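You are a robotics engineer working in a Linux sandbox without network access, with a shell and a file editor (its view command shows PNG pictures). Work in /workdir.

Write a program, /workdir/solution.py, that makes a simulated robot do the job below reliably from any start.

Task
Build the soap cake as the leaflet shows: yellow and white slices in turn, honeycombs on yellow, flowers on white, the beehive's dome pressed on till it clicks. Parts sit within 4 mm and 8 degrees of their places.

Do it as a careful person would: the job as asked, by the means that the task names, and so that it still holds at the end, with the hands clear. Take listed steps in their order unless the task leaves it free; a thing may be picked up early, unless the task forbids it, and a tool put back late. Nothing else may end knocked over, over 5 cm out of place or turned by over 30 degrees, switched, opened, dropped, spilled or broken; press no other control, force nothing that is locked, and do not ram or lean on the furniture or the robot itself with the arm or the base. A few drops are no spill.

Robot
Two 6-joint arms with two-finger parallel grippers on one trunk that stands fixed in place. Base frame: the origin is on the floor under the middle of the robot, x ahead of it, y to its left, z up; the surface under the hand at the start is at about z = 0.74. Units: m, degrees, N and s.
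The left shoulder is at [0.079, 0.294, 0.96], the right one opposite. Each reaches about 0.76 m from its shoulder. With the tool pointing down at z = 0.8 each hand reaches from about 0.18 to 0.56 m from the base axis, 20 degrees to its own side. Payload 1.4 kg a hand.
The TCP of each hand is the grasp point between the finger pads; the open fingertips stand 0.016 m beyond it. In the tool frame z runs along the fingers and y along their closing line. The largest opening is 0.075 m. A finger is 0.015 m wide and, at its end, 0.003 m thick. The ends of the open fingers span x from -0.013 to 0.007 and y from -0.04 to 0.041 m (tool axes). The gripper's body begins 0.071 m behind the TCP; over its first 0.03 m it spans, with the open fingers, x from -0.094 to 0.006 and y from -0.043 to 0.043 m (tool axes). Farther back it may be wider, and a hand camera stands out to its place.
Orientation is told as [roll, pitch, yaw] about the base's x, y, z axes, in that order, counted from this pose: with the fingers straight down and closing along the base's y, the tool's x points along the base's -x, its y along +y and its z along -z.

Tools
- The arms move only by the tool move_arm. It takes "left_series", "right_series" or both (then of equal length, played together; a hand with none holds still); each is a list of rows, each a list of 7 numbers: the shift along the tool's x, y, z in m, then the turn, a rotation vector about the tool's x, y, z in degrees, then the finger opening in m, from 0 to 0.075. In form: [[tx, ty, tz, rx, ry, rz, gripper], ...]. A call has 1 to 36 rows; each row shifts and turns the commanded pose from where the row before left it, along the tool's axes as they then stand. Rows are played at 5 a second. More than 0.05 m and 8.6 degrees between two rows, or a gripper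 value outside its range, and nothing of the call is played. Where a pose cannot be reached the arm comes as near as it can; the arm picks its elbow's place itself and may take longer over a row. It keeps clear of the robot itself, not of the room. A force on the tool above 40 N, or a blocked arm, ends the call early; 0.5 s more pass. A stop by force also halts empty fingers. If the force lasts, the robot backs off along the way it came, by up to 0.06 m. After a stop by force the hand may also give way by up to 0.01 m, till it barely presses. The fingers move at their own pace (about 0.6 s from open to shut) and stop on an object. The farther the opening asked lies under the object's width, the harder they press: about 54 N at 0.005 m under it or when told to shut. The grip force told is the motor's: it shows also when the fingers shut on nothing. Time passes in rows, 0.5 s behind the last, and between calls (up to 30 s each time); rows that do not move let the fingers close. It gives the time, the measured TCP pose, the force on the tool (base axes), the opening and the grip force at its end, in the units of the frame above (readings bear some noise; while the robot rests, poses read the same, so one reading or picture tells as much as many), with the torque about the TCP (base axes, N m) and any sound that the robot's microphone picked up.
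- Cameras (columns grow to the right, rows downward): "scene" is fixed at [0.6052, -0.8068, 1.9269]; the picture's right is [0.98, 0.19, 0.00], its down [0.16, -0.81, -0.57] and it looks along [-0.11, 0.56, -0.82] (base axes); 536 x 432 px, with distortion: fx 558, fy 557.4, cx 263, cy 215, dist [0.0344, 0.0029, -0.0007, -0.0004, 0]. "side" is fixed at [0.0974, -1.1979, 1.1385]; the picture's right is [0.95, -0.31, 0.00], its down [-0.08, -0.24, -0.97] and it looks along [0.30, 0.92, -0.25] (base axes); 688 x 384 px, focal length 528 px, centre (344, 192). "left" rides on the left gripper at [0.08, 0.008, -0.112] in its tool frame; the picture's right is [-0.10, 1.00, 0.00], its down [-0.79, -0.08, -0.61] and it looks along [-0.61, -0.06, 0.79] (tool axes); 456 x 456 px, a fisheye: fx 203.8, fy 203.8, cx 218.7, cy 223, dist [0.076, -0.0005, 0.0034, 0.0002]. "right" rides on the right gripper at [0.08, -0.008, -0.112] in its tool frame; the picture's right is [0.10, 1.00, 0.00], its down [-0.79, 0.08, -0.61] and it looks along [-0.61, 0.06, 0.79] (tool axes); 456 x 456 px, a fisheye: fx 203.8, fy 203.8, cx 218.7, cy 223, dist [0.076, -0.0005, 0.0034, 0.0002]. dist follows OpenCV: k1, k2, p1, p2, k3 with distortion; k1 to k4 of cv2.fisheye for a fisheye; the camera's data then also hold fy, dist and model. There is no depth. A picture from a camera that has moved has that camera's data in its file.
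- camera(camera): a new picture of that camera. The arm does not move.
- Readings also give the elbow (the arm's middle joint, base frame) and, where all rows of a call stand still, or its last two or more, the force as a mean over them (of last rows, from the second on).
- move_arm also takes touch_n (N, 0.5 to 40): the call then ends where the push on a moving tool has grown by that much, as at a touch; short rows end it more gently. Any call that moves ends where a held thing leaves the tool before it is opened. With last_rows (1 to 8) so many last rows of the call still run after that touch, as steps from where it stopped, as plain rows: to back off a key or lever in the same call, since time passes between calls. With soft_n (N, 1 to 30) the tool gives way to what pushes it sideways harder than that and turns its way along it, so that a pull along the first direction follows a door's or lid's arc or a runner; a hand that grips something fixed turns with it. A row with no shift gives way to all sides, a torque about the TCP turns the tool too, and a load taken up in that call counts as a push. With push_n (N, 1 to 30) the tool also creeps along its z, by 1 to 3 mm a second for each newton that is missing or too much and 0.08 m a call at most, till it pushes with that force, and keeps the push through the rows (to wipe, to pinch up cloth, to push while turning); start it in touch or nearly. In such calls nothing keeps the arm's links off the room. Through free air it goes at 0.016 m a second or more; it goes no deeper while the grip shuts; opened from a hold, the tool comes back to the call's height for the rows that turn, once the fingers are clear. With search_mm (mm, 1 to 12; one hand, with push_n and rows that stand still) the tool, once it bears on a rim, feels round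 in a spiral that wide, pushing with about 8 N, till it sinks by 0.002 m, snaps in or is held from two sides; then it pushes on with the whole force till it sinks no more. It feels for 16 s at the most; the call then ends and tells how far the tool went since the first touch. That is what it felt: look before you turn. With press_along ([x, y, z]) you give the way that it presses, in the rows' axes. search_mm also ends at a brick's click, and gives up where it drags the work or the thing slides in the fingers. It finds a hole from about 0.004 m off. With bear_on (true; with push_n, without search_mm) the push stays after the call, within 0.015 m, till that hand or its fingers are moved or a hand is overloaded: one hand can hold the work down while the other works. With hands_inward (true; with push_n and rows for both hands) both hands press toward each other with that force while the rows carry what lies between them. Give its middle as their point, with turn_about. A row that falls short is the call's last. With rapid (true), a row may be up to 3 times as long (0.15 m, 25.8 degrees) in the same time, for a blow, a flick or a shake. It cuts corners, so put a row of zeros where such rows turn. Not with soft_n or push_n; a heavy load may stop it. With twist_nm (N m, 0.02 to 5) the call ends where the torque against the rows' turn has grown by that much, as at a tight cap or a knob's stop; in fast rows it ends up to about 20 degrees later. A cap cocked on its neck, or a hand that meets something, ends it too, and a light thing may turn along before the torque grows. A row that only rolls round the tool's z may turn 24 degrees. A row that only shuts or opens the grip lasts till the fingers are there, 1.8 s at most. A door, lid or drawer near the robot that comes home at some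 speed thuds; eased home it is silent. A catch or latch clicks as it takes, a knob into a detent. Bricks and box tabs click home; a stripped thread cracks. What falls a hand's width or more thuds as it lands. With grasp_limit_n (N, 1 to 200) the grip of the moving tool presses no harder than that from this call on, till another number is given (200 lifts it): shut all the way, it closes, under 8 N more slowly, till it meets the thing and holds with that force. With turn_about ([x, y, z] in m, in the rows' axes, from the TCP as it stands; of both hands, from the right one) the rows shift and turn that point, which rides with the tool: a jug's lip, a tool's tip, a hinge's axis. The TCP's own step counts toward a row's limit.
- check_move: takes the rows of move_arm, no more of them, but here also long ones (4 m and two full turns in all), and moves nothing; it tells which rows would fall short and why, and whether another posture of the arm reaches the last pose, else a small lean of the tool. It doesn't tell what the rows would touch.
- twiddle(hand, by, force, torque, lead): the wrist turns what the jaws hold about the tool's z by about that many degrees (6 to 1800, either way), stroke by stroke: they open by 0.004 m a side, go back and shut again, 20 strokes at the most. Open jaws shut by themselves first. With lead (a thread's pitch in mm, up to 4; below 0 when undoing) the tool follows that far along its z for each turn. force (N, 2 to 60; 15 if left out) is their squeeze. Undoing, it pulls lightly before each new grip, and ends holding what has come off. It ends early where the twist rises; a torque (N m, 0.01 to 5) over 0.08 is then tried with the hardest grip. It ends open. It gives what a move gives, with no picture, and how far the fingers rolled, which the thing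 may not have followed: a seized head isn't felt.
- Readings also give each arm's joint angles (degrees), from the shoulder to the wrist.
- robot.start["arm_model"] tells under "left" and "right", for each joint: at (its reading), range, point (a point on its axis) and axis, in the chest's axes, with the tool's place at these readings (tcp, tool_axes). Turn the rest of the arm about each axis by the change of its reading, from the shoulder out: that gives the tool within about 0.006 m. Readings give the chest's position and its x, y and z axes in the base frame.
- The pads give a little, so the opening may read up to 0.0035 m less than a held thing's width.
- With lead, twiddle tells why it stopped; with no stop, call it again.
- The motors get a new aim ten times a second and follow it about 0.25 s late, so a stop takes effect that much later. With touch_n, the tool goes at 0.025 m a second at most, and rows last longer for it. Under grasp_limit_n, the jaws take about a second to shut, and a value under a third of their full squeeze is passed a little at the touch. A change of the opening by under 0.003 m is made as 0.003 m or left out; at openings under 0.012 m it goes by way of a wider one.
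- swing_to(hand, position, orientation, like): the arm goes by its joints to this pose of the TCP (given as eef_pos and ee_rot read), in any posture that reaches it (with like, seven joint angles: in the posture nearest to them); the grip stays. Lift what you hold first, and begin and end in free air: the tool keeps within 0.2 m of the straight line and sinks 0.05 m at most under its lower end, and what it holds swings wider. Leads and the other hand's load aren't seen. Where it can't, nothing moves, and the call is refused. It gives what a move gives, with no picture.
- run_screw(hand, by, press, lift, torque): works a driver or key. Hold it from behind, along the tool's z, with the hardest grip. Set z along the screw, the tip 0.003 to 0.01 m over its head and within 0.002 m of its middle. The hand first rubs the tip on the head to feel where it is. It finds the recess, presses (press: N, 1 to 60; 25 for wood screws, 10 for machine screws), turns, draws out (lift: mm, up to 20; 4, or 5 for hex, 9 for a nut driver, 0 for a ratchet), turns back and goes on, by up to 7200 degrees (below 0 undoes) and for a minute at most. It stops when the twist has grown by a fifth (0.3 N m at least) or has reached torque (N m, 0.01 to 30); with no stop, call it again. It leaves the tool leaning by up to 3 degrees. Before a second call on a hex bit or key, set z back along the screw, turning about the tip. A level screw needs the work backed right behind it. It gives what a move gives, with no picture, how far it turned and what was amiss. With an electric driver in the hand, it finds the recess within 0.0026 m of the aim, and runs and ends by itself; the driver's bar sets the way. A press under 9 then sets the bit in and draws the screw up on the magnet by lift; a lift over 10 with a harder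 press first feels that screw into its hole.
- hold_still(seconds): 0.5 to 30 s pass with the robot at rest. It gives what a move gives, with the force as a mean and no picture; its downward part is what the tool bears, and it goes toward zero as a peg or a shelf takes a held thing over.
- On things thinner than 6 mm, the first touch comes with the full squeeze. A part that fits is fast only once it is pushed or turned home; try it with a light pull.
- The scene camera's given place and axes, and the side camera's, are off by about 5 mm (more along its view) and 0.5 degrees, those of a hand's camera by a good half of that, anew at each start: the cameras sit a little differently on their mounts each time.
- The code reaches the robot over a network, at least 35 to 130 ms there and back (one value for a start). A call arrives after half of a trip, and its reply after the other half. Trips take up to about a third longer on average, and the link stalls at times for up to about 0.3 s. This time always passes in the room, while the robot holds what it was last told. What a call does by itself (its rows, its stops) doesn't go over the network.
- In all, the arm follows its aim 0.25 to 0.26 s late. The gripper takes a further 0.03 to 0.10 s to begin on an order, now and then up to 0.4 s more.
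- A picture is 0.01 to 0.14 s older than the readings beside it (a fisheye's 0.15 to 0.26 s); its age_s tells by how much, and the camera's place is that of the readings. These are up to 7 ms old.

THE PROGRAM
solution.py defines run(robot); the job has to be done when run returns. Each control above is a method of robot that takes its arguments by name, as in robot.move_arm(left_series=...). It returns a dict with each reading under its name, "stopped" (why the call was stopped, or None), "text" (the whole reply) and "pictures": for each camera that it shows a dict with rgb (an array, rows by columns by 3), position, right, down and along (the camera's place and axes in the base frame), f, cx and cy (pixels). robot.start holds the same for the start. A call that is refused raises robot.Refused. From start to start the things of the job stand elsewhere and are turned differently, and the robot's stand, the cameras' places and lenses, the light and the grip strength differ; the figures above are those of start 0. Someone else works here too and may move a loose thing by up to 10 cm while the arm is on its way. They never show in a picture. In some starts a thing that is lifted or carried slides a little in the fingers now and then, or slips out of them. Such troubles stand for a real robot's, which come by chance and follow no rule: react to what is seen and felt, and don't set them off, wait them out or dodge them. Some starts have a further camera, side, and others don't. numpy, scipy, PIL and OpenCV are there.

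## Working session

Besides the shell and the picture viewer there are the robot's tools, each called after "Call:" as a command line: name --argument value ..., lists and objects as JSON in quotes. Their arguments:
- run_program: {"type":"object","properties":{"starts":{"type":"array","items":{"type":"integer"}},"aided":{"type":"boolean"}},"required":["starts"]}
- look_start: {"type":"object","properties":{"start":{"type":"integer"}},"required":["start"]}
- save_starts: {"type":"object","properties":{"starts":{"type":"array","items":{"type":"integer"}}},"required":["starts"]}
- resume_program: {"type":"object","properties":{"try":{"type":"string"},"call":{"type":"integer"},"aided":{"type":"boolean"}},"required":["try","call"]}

Start 0 reads:
time_s: 0.0
left_eef_pos: [0.3379, 0.2052, 0.9602]
left_ee_rot: [-0.5, -0.3, -0.6]
left_ft_force: [-1.1, 0.1, -0.1]
left_wrist_torque: [0.0, 0.01, -0.01]
left_width: 0.075
left_finger_force: 0.0
left_joint angles: [16.3, 13.6, 0.0, 93.8, 72.2, 89.6, 15.7]
left_elbow: [0.1391, 0.2771, 1.217]
right_eef_pos: [0.2849, -0.4236, 0.9941]
right_ee_rot: [-0.4, 0.3, -0.6]
right_ft_force: [-0.5, 0.2, 0.9]
right_wrist_torque: [-0.04, 0.03, -0.01]
right_width: 0.075
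right_finger_force: 0.0
right_joint angles: [-24.5, 5.5, 0.0, 95.7, 79.0, 90.5, -23.9]
right_elbow: [0.1009, -0.3189, 1.223]
chest position: [0.0, -0.0, 0.9601]
chest axes: [[1.0, -0.0004, 0.0], [0.0004, 1.0, 0.0], [0.0, 0.0, 1.0]]
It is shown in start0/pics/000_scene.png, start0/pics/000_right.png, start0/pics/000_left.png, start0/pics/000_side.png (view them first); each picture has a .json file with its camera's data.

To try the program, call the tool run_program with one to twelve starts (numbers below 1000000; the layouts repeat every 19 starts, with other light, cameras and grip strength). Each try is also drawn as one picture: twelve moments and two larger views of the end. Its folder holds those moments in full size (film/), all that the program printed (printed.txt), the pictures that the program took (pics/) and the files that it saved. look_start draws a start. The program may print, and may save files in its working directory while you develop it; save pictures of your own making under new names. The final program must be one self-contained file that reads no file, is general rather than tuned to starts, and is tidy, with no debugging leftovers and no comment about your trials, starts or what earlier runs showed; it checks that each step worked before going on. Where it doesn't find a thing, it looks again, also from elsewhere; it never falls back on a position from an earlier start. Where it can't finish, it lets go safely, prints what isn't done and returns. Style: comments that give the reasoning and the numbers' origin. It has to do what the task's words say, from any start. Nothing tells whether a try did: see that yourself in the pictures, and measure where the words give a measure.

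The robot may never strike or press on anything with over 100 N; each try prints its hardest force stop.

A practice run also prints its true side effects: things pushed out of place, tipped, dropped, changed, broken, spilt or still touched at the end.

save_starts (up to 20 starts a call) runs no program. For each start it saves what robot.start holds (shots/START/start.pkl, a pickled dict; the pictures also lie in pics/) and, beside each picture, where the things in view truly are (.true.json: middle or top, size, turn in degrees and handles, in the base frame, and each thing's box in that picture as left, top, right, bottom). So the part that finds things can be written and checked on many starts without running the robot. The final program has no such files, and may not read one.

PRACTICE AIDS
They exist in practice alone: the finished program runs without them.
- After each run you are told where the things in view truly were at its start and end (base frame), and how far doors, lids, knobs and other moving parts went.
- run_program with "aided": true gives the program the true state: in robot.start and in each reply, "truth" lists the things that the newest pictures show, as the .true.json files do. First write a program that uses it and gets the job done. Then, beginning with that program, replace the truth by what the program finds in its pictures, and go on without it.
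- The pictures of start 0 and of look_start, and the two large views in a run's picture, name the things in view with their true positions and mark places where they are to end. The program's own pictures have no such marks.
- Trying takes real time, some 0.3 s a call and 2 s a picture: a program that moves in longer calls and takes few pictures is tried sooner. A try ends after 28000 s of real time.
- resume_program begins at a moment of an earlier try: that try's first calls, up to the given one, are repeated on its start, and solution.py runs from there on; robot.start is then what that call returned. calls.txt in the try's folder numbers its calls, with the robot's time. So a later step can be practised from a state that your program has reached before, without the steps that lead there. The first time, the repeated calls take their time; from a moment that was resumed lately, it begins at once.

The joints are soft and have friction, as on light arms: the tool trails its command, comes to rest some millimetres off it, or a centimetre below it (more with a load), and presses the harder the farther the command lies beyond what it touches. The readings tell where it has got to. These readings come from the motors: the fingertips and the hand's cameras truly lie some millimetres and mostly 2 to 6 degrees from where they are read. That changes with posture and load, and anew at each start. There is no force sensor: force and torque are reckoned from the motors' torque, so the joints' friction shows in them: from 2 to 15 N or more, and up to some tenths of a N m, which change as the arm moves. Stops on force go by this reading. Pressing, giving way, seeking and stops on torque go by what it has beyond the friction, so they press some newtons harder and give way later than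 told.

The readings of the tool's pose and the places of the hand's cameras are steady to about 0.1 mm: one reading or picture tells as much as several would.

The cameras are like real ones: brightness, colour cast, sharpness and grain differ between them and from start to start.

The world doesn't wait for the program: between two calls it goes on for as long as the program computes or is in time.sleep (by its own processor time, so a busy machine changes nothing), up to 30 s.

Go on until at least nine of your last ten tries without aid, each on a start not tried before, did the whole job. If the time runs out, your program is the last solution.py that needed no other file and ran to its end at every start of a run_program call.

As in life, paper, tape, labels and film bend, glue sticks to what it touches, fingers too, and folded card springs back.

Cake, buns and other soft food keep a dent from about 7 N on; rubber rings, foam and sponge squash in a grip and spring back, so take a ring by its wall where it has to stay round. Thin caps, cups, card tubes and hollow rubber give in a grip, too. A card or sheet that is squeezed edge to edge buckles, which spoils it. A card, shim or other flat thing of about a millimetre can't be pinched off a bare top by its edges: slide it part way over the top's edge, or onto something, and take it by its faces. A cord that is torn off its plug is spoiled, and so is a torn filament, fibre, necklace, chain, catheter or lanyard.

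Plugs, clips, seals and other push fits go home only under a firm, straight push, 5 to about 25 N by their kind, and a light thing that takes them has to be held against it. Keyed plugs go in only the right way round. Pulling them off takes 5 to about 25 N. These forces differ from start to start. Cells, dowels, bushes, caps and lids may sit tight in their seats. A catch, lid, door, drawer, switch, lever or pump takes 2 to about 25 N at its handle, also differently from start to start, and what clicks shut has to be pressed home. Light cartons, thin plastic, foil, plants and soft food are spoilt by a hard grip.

```bash
cd /workdir; ls -laR . | head -60; for f in start0/pics/*.json; do echo $f; cat $f; echo; done; nproc; free -g; python3 -V; pip list 2>/dev/null | head -80
```

```text
.:
total 16
drwxr-xr-x  4 agent agent 4096 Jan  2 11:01 .
drwxr-xr-x 22 root  root  4096 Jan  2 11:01 ..
drwxr-xr-x  2 agent agent 4096 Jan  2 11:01 pics
drwxr-xr-x  3 agent agent 4096 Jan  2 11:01 start0

./pics:
total 8
drwxr-xr-x 2 agent agent 4096 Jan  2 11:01 .
drwxr-xr-x 4 agent agent 4096 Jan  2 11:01 ..

./start0:
total 12
drwxr-xr-x 3 agent agent 4096 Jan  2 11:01 .
drwxr-xr-x 4 agent agent 4096 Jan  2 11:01 ..
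drwxr-xr-x 2 agent agent 4096 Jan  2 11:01 pics

./start0/pics:
total 1300
drwxr-xr-x 2 agent agent   4096 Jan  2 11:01 .
drwxr-xr-x 3 agent agent   4096 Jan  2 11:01 ..
-rw-r--r-- 1 agent agent    275 Jan  1  1970 000_left.json
-rw-r--r-- 1 agent agent 241330 Jan  1  1970 000_left.png
-rw-r--r-- 1 agent agent    274 Jan  1  1970 000_right.json
-rw-r--r-- 1 agent agent 281929 Jan  1  1970 000_right.png
-rw-r--r-- 1 agent agent    277 Jan  1  1970 000_scene.json
-rw-r--r-- 1 agent agent 346273 Jan  1  1970 000_scene.png
-rw-r--r-- 1 agent agent    199 Jan  1  1970 000_side.json
-rw-r--r-- 1 agent agent 432713 Jan  1  1970 000_side.png
start0/pics/000_left.json
{"position": [0.2583, 0.2151, 1.0711], "right": [0.1076, 0.9942, -0.0079], "down": [0.7831, -0.0798, 0.6168], "along": [0.6125, -0.0726, -0.7871], "f": 203.8, "cx": 218.7, "cy": 223.0, "fy": 203.8, "dist": [0.076, -0.0005, 0.0034, 0.0002], "model": "fisheye", "age_s": 0.167}
start0/pics/000_right.json
{"position": [0.206, -0.4306, 1.1061], "right": [-0.0876, 0.9962, -0.0054], "down": [0.7915, 0.0729, 0.6069], "along": [0.6049, 0.0488, -0.7948], "f": 203.8, "cx": 218.7, "cy": 223.0, "fy": 203.8, "dist": [0.076, -0.0005, 0.0034, 0.0002], "model": "fisheye", "age_s": 0.172}
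start0/pics/000_scene.json
{"position": [0.6052, -0.8068, 1.9269], "right": [0.9818, 0.1897, 0.0], "down": [0.1563, -0.8089, -0.5668], "along": [-0.1075, 0.5565, -0.8239], "f": 558.0, "cx": 263.0, "cy": 215.0, "fy": 557.4, "dist": [0.0344, 0.0029, -0.0007, -0.0004, 0], "model": "radial", "age_s": 0.032}
start0/pics/000_side.json
{"position": [0.0974, -1.1979, 1.1385], "right": [0.9494, -0.3142, 0.0], "down": [-0.0781, -0.2359, -0.9686], "along": [0.3043, 0.9196, -0.2485], "f": 527.5, "cx": 344.0, "cy": 192.0, "age_s": 0.046}
2
               total        used        free      shared  buff/cache   available
Mem:               3           0           3           0           0           3
Swap:              0           0           0
Python 3.13.15
```

View /workdir/start0/pics/000_scene.png

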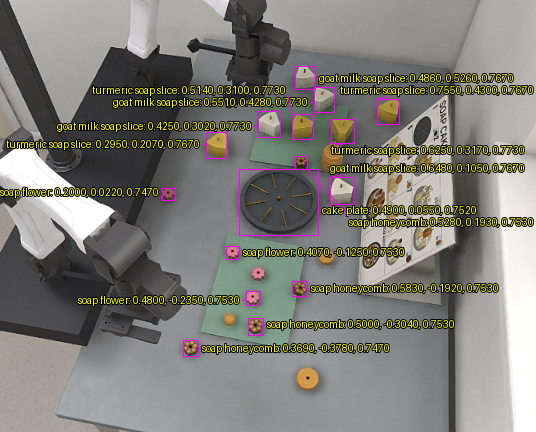

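View /workdir/start0/pics/000_right.png

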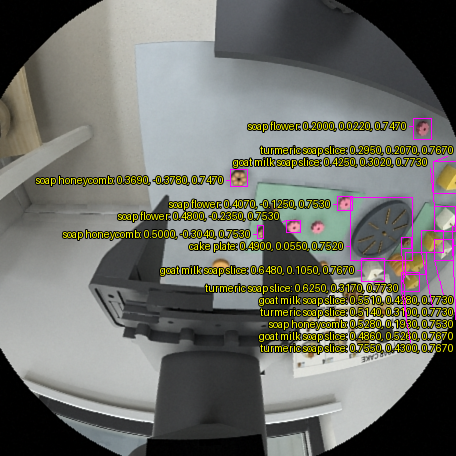

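View /workdir/start0/pics/000_left.png

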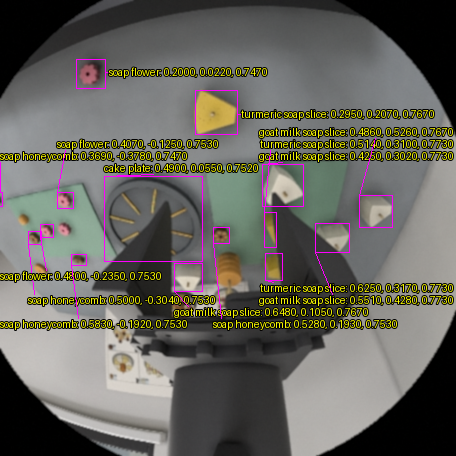

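View /workdir/start0/pics/000_side.png

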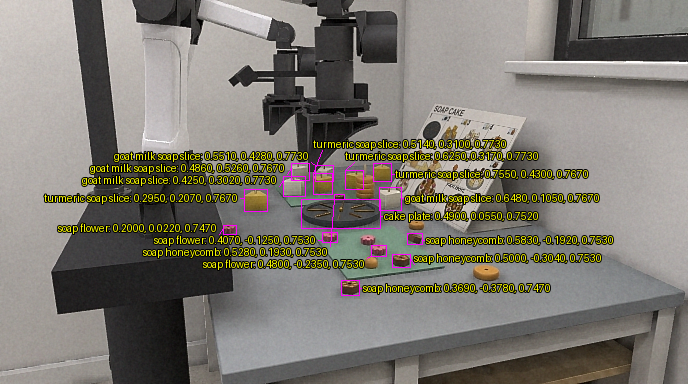

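Call:
save_starts --starts '[0,1,2,3,4,5,6,7,8,9,10,11,12,13,14,15,16,17,18]'

```text
shots/0: start.pkl, pics/000_scene.true.json, pics/000_right.true.json, pics/000_left.true.json, pics/000_side.true.json
shots/1: start.pkl, pics/000_scene.true.json, pics/000_right.true.json, pics/000_left.true.json, pics/000_side.true.json
shots/2: start.pkl, pics/000_scene.true.json, pics/000_right.true.json, pics/000_left.true.json, pics/000_side.true.json
shots/3: start.pkl, pics/000_scene.true.json, pics/000_right.true.json, pics/000_left.true.json, pics/000_side.true.json
shots/4: start.pkl, pics/000_scene.true.json, pics/000_right.true.json, pics/000_left.true.json, pics/000_side.true.json
shots/5: start.pkl, pics/000_scene.true.json, pics/000_right.true.json, pics/000_left.true.json, pics/000_side.true.json
shots/6: start.pkl, pics/000_scene.true.json, pics/000_right.true.json, pics/000_left.true.json, pics/000_side.true.json
shots/7: start.pkl, pics/000_scene.true.json, pics/000_right.true.json, pics/000_left.true.json, pics/000_side.true.json
shots/8: start.pkl, pics/000_scene.true.json, pics/000_right.true.json, pics/000_left.true.json, pics/000_side.true.json
shots/9: start.pkl, pics/000_scene.true.json, pics/000_right.true.json, pics/000_left.true.json, pics/000_side.true.json
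shots/10: start.pkl, pics/000_scene.true.json, pics/000_right.true.json, pics/000_left.true.json, pics/000_side.true.json
shots/11: start.pkl, pics/000_scene.true.json, pics/000_right.true.json, pics/000_left.true.json, pics/000_side.true.json
shots/12: start.pkl, pics/000_scene.true.json, pics/000_right.true.json, pics/000_left.true.json, pics/000_side.true.json
shots/13: start.pkl, pics/000_scene.true.json, pics/000_right.true.json, pics/000_left.true.json, pics/000_side.true.json
shots/14: start.pkl, pics/000_scene.true.json, pics/000_right.true.json, pics/000_left.true.json, pics/000_side.true.json
shots/15: start.pkl, pics/000_scene.true.json, pics/000_right.true.json, pics/000_left.true.json, pics/000_side.true.json
shots/16: start.pkl, pics/000_scene.true.json, pics/000_right.true.json, pics/000_left.true.json, pics/000_side.true.json
shots/17: start.pkl, pics/000_scene.true.json, pics/000_right.true.json, pics/000_left.true.json, pics/000_side.true.json
shots/18: start.pkl, pics/000_scene.true.json, pics/000_right.true.json, pics/000_left.true.json, pics/000_side.true.json
```

```bash
cd /workdir; python3 -c "
import numpy, scipy, cv2, PIL; print(numpy.__version__, scipy.__version__, cv2.__version__, PIL.__version__)"; python3 -c "import matplotlib" ; python3 -c "import torch"; python3 -c "import sklearn"; which gcc g++ cc
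```

```text
2.3.5 1.16.1 4.12.0 12.3.0Traceback (most recent call last):
  File "<string>", line 1, in <module>
    import matplotlib
ModuleNotFoundError: No module named 'matplotlib'
Traceback (most recent call last):
  File "<string>", line 1, in <module>
    import torch
ModuleNotFoundError: No module named 'torch'
Traceback (most recent call last):
  File "<string>", line 1, in <module>
    import sklearn
ModuleNotFoundError: No module named 'sklearn'
which: no gcc in (/usr/local/sbin:/usr/local/bin:/usr/sbin:/usr/bin:/sbin:/bin)
which: no g++ in (/usr/local/sbin:/usr/local/bin:/usr/sbin:/usr/bin:/sbin:/bin)
which: no cc in (/usr/local/sbin:/usr/local/bin:/usr/sbin:/usr/bin:/sbin:/bin)
```

```bash
cd /workdir; ls shots/0 shots/0/pics; cat shots/0/pics/000_scene.true.json; echo; python3 -c "
import pickle
d=pickle.load(open('shots/0/start.pkl','rb'))
for k,v in d.items():
    if k=='pictures':
        for c,p in v.items(): print(c,{a:(b if a!='rgb' else b.shape) for a,b in p.items()})
    else: print(k,repr(v))
"
```

```text
shots/0:
pics
start.pkl

shots/0/pics:
000_left.json
000_left.png
000_left.true.json
000_right.json
000_right.png
000_right.true.json
000_scene.json
000_scene.png
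000_scene.true.json
000_side.json
000_side.png
000_side.true.json
{"time_s": 0.0, "things": [{"name": "cake plate", "centre": [0.49, 0.055, 0.752], "size": [0.204, 0.204, 0.025], "yaw": -90.0, "tilt": 0, "foot_top_z": [0.74, 0.765], "box": [239, 169, 318, 235]}, {"name": "soap honeycomb", "centre": [0.369, -0.378, 0.747], "size": [0.034, 0.029, 0.014], "yaw": 26.0, "tilt": 0, "foot_top_z": [0.74, 0.754], "box": [183, 340, 198, 356]}, {"name": "goat milk soap slice", "centre": [0.425, 0.302, 0.773], "size": [0.055, 0.061, 0.055], "yaw": 138.0, "tilt": 0, "foot_top_z": [0.746, 0.801], "box": [258, 111, 280, 137]}, {"name": "soap flower", "centre": [0.2, 0.022, 0.747], "size": [0.032, 0.032, 0.014], "yaw": 180.0, "tilt": 0, "foot_top_z": [0.74, 0.754], "box": [162, 188, 175, 200]}, {"name": "turmeric soap slice", "centre": [0.625, 0.317, 0.773], "size": [0.055, 0.061, 0.055], "yaw": 94.0, "tilt": 0, "foot_top_z": [0.746, 0.801], "box": [331, 119, 354, 143]}, {"name": "turmeric soap slice", "centre": [0.295, 0.207, 0.767], "size": [0.055, 0.061, 0.055], "yaw": -101.0, "tilt": 0, "foot_top_z": [0.74, 0.795], "box": [206, 132, 227, 158]}, {"name": "soap honeycomb", "centre": [0.5, -0.304, 0.753], "size": [0.034, 0.029, 0.014], "yaw": -151.0, "tilt": 0, "foot_top_z": [0.746, 0.76], "box": [248, 318, 263, 335]}, {"name": "goat milk soap slice", "centre": [0.648, 0.105, 0.767], "size": [0.055, 0.061, 0.055], "yaw": 174.0, "tilt": 0, "foot_top_z": [0.74, 0.795], "box": [330, 177, 354, 204]}, {"name": "goat milk soap slice", "centre": [0.551, 0.428, 0.773], "size": [0.055, 0.061, 0.055], "yaw": 71.0, "tilt": 0, "foot_top_z": [0.746, 0.801], "box": [314, 87, 334, 112]}, {"name": "turmeric soap slice", "centre": [0.514, 0.31, 0.773], "size": [0.055, 0.061, 0.055], "yaw": 180.0, "tilt":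 0, "foot_top_z": [0.746, 0.801], "box": [292, 114, 313, 139]}, {"name": "soap honeycomb", "centre": [0.528, 0.193, 0.753], "size": [0.034, 0.029, 0.014], "yaw": 134.0, "tilt": 0, "foot_top_z": [0.746, 0.76], "box": [295, 156, 307, 169]}, {"name": "goat milk soap slice", "centre": [0.486, 0.526, 0.767], "size": [0.055, 0.061, 0.055], "yaw": -73.0, "tilt": 0, "foot_top_z": [0.74, 0.795], "box": [295, 66, 315, 89]}, {"name": "soap flower", "centre": [0.407, -0.125, 0.753], "size": [0.032, 0.032, 0.014], "yaw": -24.0, "tilt": 0, "foot_top_z": [0.746, 0.76], "box": [226, 246, 239, 259]}, {"name": "soap flower", "centre": [0.48, -0.235, 0.753], "size": [0.032, 0.032, 0.014], "yaw": -96.0, "tilt": 0, "foot_top_z": [0.746, 0.76], "box": [246, 291, 260, 305]}, {"name": "turmeric soap slice", "centre": [0.755, 0.43, 0.767], "size": [0.055, 0.061, 0.055], "yaw": -114.0, "tilt": 0, "foot_top_z": [0.74, 0.795], "box": [377, 99, 399, 124]}, {"name": "soap honeycomb", "centre": [0.583, -0.192, 0.753], "size": [0.034, 0.029, 0.014], "yaw": 177.0, "tilt": 21, "foot_top_z": [0.74, 0.765], "box": [292, 281, 307, 296]}]}
stopped None
text 'time_s: 0.0\nleft_eef_pos: [0.3379, 0.2052, 0.9602]\nleft_ee_rot: [-0.5, -0.3, -0.6]\nleft_ft_force: [-1.1, 0.1, -0.1]\nleft_wrist_torque: [0.0, 0.01, -0.01]\nleft_width: 0.075\nleft_finger_force: 0.0\nleft_joint angles: [16.3, 13.6, 0.0, 93.8, 72.2, 89.6, 15.7]\nleft_elbow: [0.1391, 0.2771, 1.217]\nright_eef_pos: [0.2849, -0.4236, 0.9941]\nright_ee_rot: [-0.4, 0.3, -0.6]\nright_ft_force: [-0.5, 0.2, 0.9]\nright_wrist_torque: [-0.04, 0.03, -0.01]\nright_width: 0.075\nright_finger_force: 0.0\nright_joint angles: [-24.5, 5.5, 0.0, 95.7, 79.0, 90.5, -23.9]\nright_elbow: [0.1009, -0.3189, 1.223]\nchest position: [0.0, -0.0, 0.9601]\nchest axes: [[1.0, -0.0004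, 0.0], [0.0004, 1.0, 0.0], [0.0, 0.0, 1.0]]'
time_s 0.0
left_eef_pos [0.3379, 0.2052, 0.9602]
left_ee_rot [-0.5, -0.3, -0.6]
left_ft_force [-1.1, 0.1, -0.1]
left_wrist_torque [0.0, 0.01, -0.01]
left_width 0.075
left_finger_force 0.0
left_joint angles [16.3, 13.6, 0.0, 93.8, 72.2, 89.6, 15.7]
left_elbow [0.1391, 0.2771, 1.217]
right_eef_pos [0.2849, -0.4236, 0.9941]
right_ee_rot [-0.4, 0.3, -0.6]
right_ft_force [-0.5, 0.2, 0.9]
right_wrist_torque [-0.04, 0.03, -0.01]
right_width 0.075
right_finger_force 0.0
right_joint angles [-24.5, 5.5, 0.0, 95.7, 79.0, 90.5, -23.9]
right_elbow [0.1009, -0.3189, 1.223]
chest position [0.0, -0.0, 0.9601]
chest axes [[1.0, -0.0004, 0.0], [0.0004, 1.0, 0.0], [0.0, 0.0, 1.0]]
scene {'position': array([ 0.6052, -0.8068,  1.9269]), 'right': array([0.9818, 0.1897, 0.    ]), 'down': array([ 0.1563, -0.8089, -0.5668]), 'along': array([-0.1075,  0.5565, -0.8239]), 'f': 558.0, 'cx': 263.0, 'cy': 215.0, 'fy': 557.4, 'dist': array([ 0.0344,  0.0029, -0.0007, -0.0004,  0.    ]), 'model': 'radial', 'age_s': 0.032, 'rgb': (432, 536, 3)}
right {'position': array([ 0.206 , -0.4306,  1.1061]), 'right': array([-0.0876,  0.9962, -0.0054]), 'down': array([0.7915, 0.0729, 0.6069]), 'along': array([ 0.6049,  0.0488, -0.7948]), 'f': 203.8, 'cx': 218.7, 'cy': 223.0, 'fy': 203.8, 'dist': array([ 0.076 , -0.0005,  0.0034,  0.0002]), 'model': 'fisheye', 'age_s': 0.172, 'rgb': (456, 456, 3)}
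left {'position': array([0.2583, 0.2151, 1.0711]), 'right': array([ 0.1076,  0.9942, -0.0079]), 'down': array([ 0.7831, -0.0798,  0.6168]), 'along': array([ 0.6125, -0.0726, -0.7871]), 'f': 203.8, 'cx': 218.7, 'cy': 223.0, 'fy': 203.8, 'dist': array([ 0.076 , -0.0005,  0.0034,  0.0002]), 'model': 'fisheye', 'age_s': 0.167, 'rgb': (456, 456, 3)}
side {'position': array([ 0.0974, -1.1979,  1.1385]), 'right': array([ 0.9494, -0.3142,  0.    ]), 'down': array([-0.0781, -0.2359, -0.9686]), 'along': array([ 0.3043,  0.9196, -0.2485]), 'f': 527.5, 'cx': 344.0, 'cy': 192.0, 'age_s': 0.046, 'rgb': (384, 688, 3)}
arm_model {'left': {'at': [16.27, 13.61, 0.0, 93.77, 72.2, 89.62, 15.68], 'range': [[-148.0, 173.0], [-88.0, 118.0], [0.0, 0.0], [2.0, 175.0], [-88.0, 88.0], [2.0, 178.0], [-118.0, 118.0]], 'point': [[0.06, 0.3, -0.0409], [0.0792, 0.2944, 0.0], [0.0792, 0.2944, 0.0], [0.1388, 0.277, 0.2566], [0.3805, 0.2065, 0.2407], [0.4189, 0.1953, 0.167], [0.3812, 0.206, 0.1314]], 'axis': [[0.0, 0.0, -1.0], [0.2801, 0.96, 0.0], [0.0, 0.0, 0.0], [0.2801, 0.96, 0.0], [0.2801, 0.96, 0.0], [0.9599, -0.2801, 0.0074], [-0.0052, 0.0084, 1.0]], 'slides': [False, False, False, False, False, False, False], 'tcp': [0.3379, 0.2054, 0.0001], 'tool_axes': [[-0.9999, 0.0102, -0.0053], [0.0103, 0.9999, -0.0084], [0.0052, -0.0084, -1.0]]}, 'right': {'at': [-24.48, 5.46, 0.0, 95.72, 78.99, 90.46, -23.91], 'range': [[-148.0, 173.0], [-88.0, 118.0], [0.0, 0.0], [2.0, 175.0], [-88.0, 88.0], [2.0, 178.0], [-118.0, 118.0]], 'point': [[0.06, -0.3, -0.0409], [0.0782, -0.3083, 0.0], [0.0782, -0.3083, 0.0], [0.1011, -0.3187, 0.2628], [0.3304, -0.4231, 0.2742], [0.3661, -0.4394, 0.2], [0.33, -0.4232, 0.1649]], 'axis': [[0.0, 0.0, 1.0], [0.4144, 0.9101, 0.0], [0.0, 0.0, 0.0], [0.4144, 0.9101, 0.0], [0.4144, 0.9101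, 0.0], [-0.9101, 0.4144, 0.0029], [-0.006, -0.0061, -1.0]], 'slides': [False, False, False, False, False, False, False], 'tcp': [0.2852, -0.4236, 0.0341], 'tool_axes': [[-0.9999, 0.01, 0.0059], [0.0099, 0.9999, -0.0061], [-0.006, -0.0061, -1.0]]}}
```

```bash
cd /workdir; mkdir -p v; python3 -c "
from PIL import Image
im=Image.open('shots/0/pics/000_scene.png'); im.crop((140,40,480,410)).resize((340*4,370*4),Image.BICUBIC).save('v/a.png')
im=Image.open('shots/0/pics/000_side.png'); im.crop((210,90,540,310)).resize((330*4,220*4),Image.BICUBIC).save('v/b.png')
"
```

```text
(no output)
```

View /workdir/v/a.png

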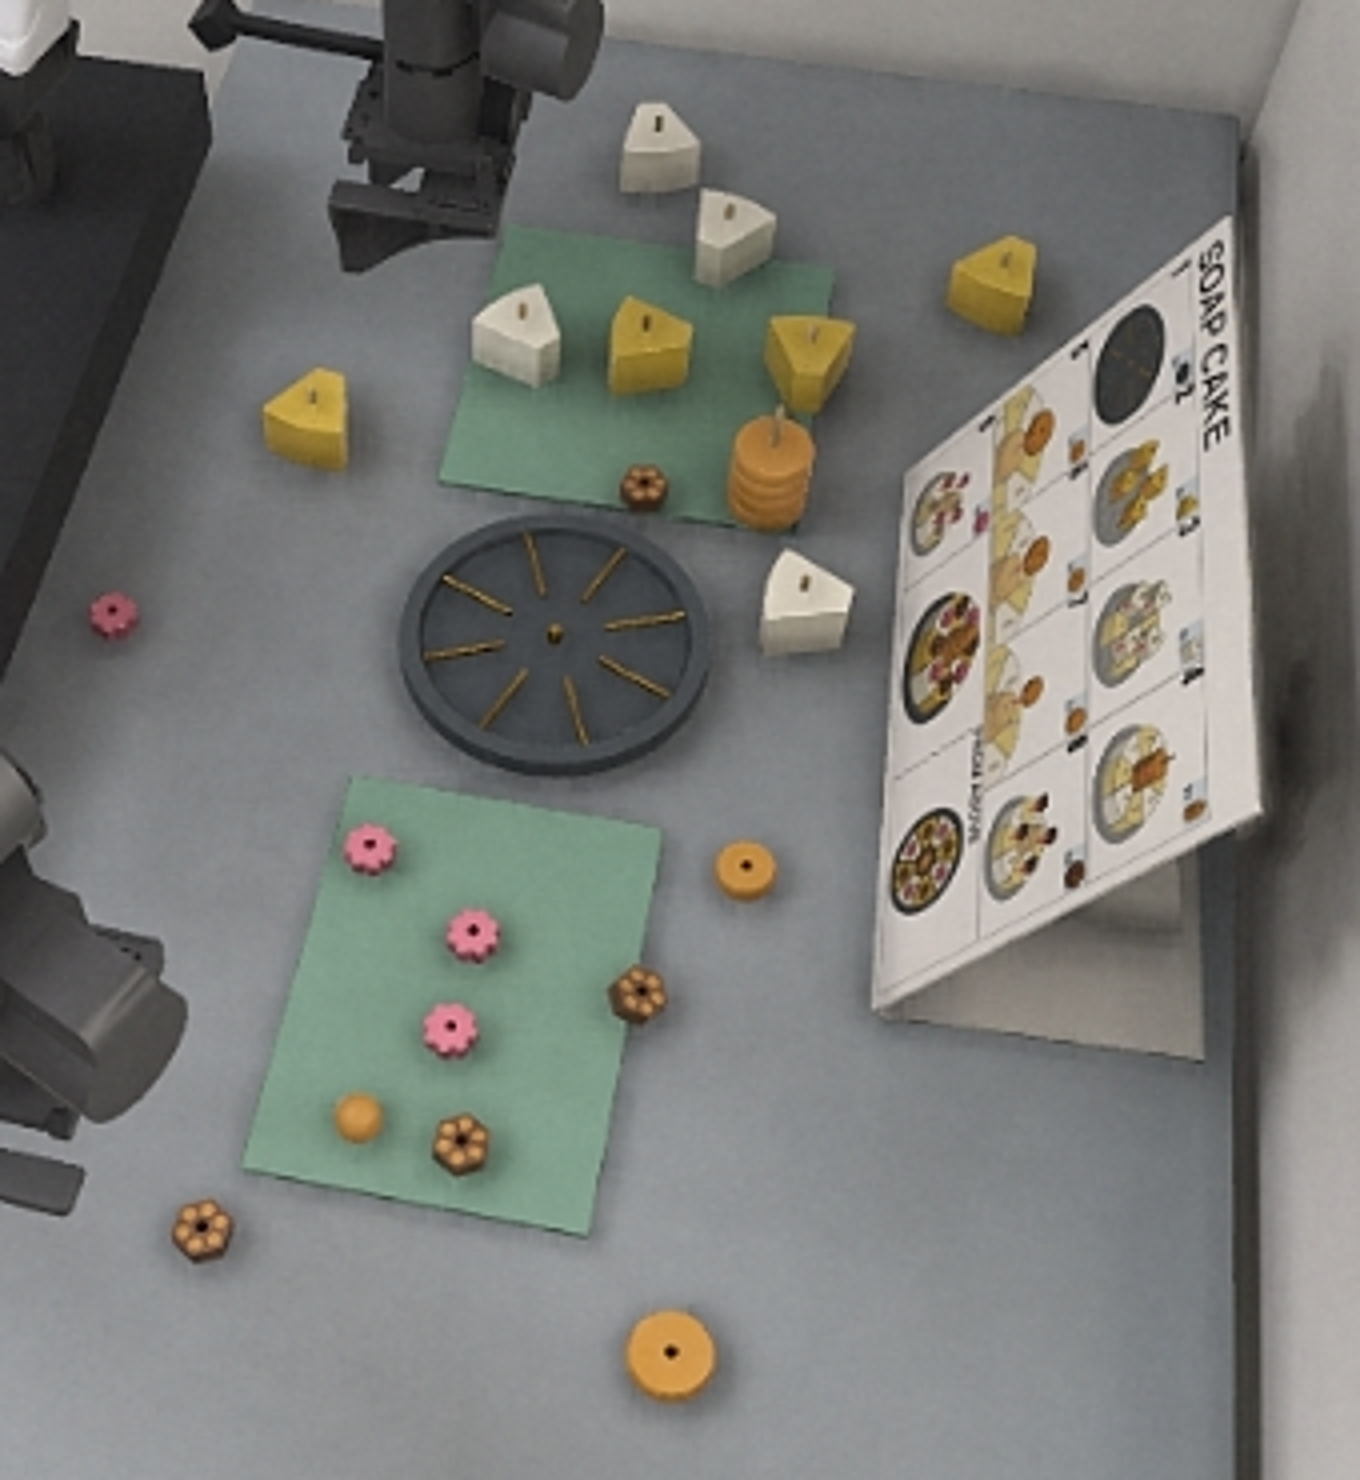

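View /workdir/v/b.png

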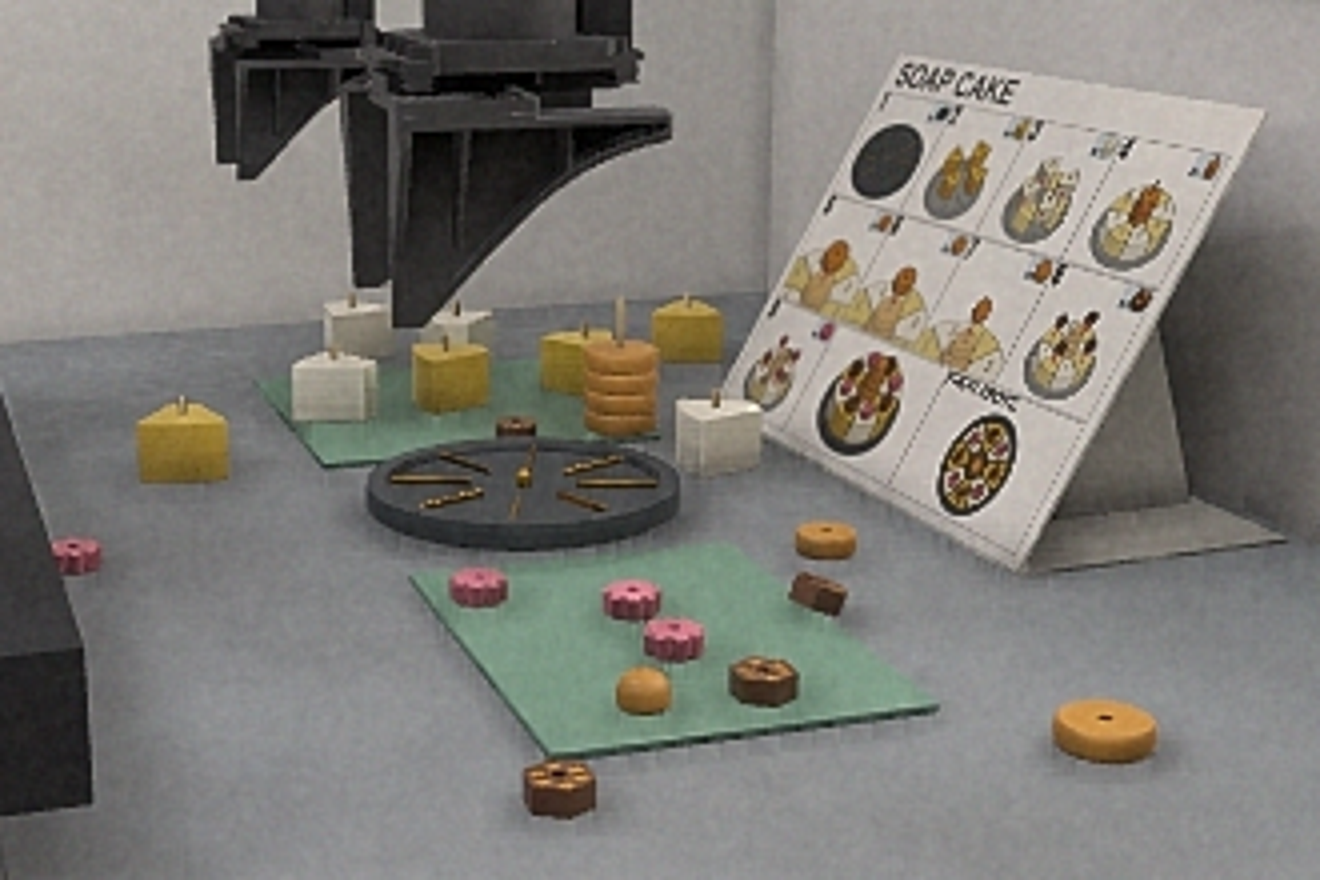

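```bash
cd /workdir; python3 -c "
from PIL import Image, ImageDraw
import json
for k,rng in enumerate([range(1,7),range(7,13),range(13,19)]):
    M=Image.new('RGB',(536*3,432*2))
    for j,i in enumerate(rng):
        im=Image.open(f'shots/{i}/pics/000_scene.png').convert('RGB'); ImageDraw.Draw(im).text((5,5),str(i),fill='red')
        M.paste(im,((j%3)*536,(j//3)*432))
    M.save(f'v/m{k}.png')
for i in range(19):
    c=json.load(open(f'shots/{i}/pics/000_scene.json')); print(i,c)
"
```

```text
0 {'position': [0.6052, -0.8068, 1.9269], 'right': [0.9818, 0.1897, 0.0], 'down': [0.1563, -0.8089, -0.5668], 'along': [-0.1075, 0.5565, -0.8239], 'f': 558.0, 'cx': 263.0, 'cy': 215.0, 'fy': 557.4, 'dist': [0.0344, 0.0029, -0.0007, -0.0004, 0], 'model': 'radial', 'age_s': 0.032}
1 {'position': [-0.0097, -0.3667, 1.6882], 'right': [0.7368, -0.6761, 0.0], 'down': [-0.4998, -0.5447, -0.6735], 'along': [0.4553, 0.4962, -0.7392], 'f': 585.6, 'cx': 263.0, 'cy': 215.0, 'fy': 584.9, 'dist': [0.0344, 0.0029, -0.0007, -0.0004, 0], 'model': 'radial', 'age_s': 0.033}
2 {'position': [0.7345, -0.7342, 1.6288], 'right': [0.9195, 0.393, 0.0], 'down': [0.3091, -0.7231, -0.6177], 'along': [-0.2428, 0.568, -0.7864], 'f': 389.5, 'cx': 263.0, 'cy': 215.0, 'fy': 389.1, 'dist': [0.0344, 0.0029, -0.0007, -0.0004, 0], 'model': 'radial', 'age_s': 0.045}
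3 {'position': [0.5991, -0.7401, 1.4198], 'right': [0.9571, 0.2897, 0.0], 'down': [0.1772, -0.5856, -0.791], 'along': [-0.2291, 0.7571, -0.6118], 'f': 462.6, 'cx': 263.0, 'cy': 215.0, 'fy': 462.0, 'dist': [0.0344, 0.0029, -0.0007, -0.0004, 0], 'model': 'radial', 'age_s': 0.12}
4 {'position': [0.9169, -0.5359, 1.6496], 'right': [0.7486, 0.663, 0.0], 'down': [0.539, -0.6085, -0.5823], 'along': [-0.3861, 0.4359, -0.8129], 'f': 422.5, 'cx': 263.0, 'cy': 215.0, 'fy': 422.1, 'dist': [0.0344, 0.0029, -0.0007, -0.0004, 0], 'model': 'radial', 'age_s': 0.097}
5 {'position': [0.6892, -1.1391, 1.5483], 'right': [0.9661, 0.2583, 0.0], 'down': [0.139, -0.5199, -0.8428], 'along': [-0.2177, 0.8142, -0.5382], 'f': 585.6, 'cx': 263.0, 'cy': 215.0, 'fy': 584.9, 'dist': [0.0344, 0.0029, -0.0007, -0.0004, 0], 'model': 'radial', 'age_s': 0.043}
6 {'position': [0.2138, -0.6153, 1.7286], 'right': [0.9246, -0.381, 0.0], 'down': [-0.3266, -0.7926, -0.5149], 'along': [0.1962, 0.4761, -0.8572], 'f': 390.4, 'cx': 263.0, 'cy': 215.0, 'fy': 390.0, 'dist': [0.0344, 0.0029, -0.0007, -0.0004, 0], 'model': 'radial', 'age_s': 0.1}
7 {'position': [0.8443, -0.5306, 1.713], 'right': [0.8368, 0.5474, 0.0], 'down': [0.4538, -0.6938, -0.5592], 'along': [-0.3061, 0.468, -0.829], 'f': 369.9, 'cx': 263.0, 'cy': 215.0, 'fy': 369.5, 'dist': [0.0344, 0.0029, -0.0007, -0.0004, 0], 'model': 'radial', 'age_s': 0.114}
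8 {'position': [0.7202, -0.8364, 1.5207], 'right': [0.9224, 0.3863, 0.0], 'down': [0.2804, -0.6695, -0.6879], 'along': [-0.2657, 0.6345, -0.7258], 'f': 396.9, 'cx': 263.0, 'cy': 215.0, 'fy': 396.4, 'dist': [0.0344, 0.0029, -0.0007, -0.0004, 0], 'model': 'radial', 'age_s': 0.02}
9 {'position': [0.6851, -0.7344, 1.5419], 'right': [0.9345, 0.3559, 0.0], 'down': [0.2577, -0.6768, -0.6896], 'along': [-0.2454, 0.6444, -0.7242], 'f': 406.8, 'cx': 263.0, 'cy': 215.0, 'fy': 406.3, 'dist': [0.0344, 0.0029, -0.0007, -0.0004, 0], 'model': 'radial', 'age_s': 0.079}
10 {'position': [0.9413, -0.7271, 1.4445], 'right': [0.7635, 0.6459, 0.0], 'down': [0.3939, -0.4656, -0.7925], 'along': [-0.5119, 0.6051, -0.6098], 'f': 430.8, 'cx': 263.0, 'cy': 215.0, 'fy': 430.3, 'dist': [0.0344, 0.0029, -0.0007, -0.0004, 0], 'model': 'radial', 'age_s': 0.106}
11 {'position': [0.0226, 0.023, 1.4906], 'right': [0.3173, -0.9483, 0.0], 'down': [-0.7919, -0.265, -0.5501], 'along': [0.5217, 0.1745, -0.8351], 'f': 207.7, 'cx': 263.0, 'cy': 215.0, 'fy': 207.5, 'dist': [0.0344, 0.0029, -0.0007, -0.0004, 0], 'model': 'radial', 'age_s': 0.029}
12 {'position': [0.9051, -0.2931, 1.7584], 'right': [0.6511, 0.759, 0.0], 'down': [0.6619, -0.5678, -0.4894], 'along': [-0.3715, 0.3187, -0.872], 'f': 468.9, 'cx': 263.0, 'cy': 215.0, 'fy': 468.3, 'dist': [0.0344, 0.0029, -0.0007, -0.0004, 0], 'model': 'radial', 'age_s': 0.026}
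13 {'position': [0.884, -0.7295, 1.4303], 'right': [0.8226, 0.5687, 0.0], 'down': [0.3729, -0.5394, -0.755], 'along': [-0.4294, 0.621, -0.6557], 'f': 407.4, 'cx': 263.0, 'cy': 215.0, 'fy': 406.9, 'dist': [0.0344, 0.0029, -0.0007, -0.0004, 0], 'model': 'radial', 'age_s': 0.022}
14 {'position': [0.9411, -0.7204, 1.487], 'right': [0.7414, 0.671, 0.0], 'down': [0.4352, -0.4808, -0.7612], 'along': [-0.5108, 0.5644, -0.6485], 'f': 407.0, 'cx': 263.0, 'cy': 215.0, 'fy': 406.5, 'dist': [0.0344, 0.0029, -0.0007, -0.0004, 0], 'model': 'radial', 'age_s': 0.109}
15 {'position': [0.553, -0.872, 1.4095], 'right': [0.9955, 0.0949, 0.0], 'down': [0.0599, -0.6291, -0.775], 'along': [-0.0735, 0.7715, -0.6319], 'f': 404.0, 'cx': 263.0, 'cy': 215.0, 'fy': 403.5, 'dist': [0.0344, 0.0029, -0.0007, -0.0004, 0], 'model': 'radial', 'age_s': 0.031}
16 {'position': [0.571, -0.8157, 1.4727], 'right': [0.9926, 0.1215, 0.0], 'down': [0.0829, -0.6769, -0.7314], 'along': [-0.0889, 0.726, -0.6819], 'f': 420.0, 'cx': 263.0, 'cy': 215.0, 'fy': 419.6, 'dist': [0.0344, 0.0029, -0.0007, -0.0004, 0], 'model': 'radial', 'age_s': 0.034}
17 {'position': [0.6366, -0.7907, 1.5771], 'right': [0.9545, 0.2981, 0.0], 'down': [0.2251, -0.7208, -0.6556], 'along': [-0.1955, 0.6258, -0.7551], 'f': 437.5, 'cx': 263.0, 'cy': 215.0, 'fy': 437.0, 'dist': [0.0344, 0.0029, -0.0007, -0.0004, 0], 'model': 'radial', 'age_s': 0.101}
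18 {'position': [0.5102, -0.6586, 1.6027], 'right': [0.9994, 0.0353, 0.0], 'down': [0.0278, -0.7874, -0.6158], 'along': [-0.0217, 0.6154, -0.7879], 'f': 432.5, 'cx': 263.0, 'cy': 215.0, 'fy': 432.0, 'dist': [0.0344, 0.0029, -0.0007, -0.0004, 0], 'model': 'radial', 'age_s': 0.043}
```

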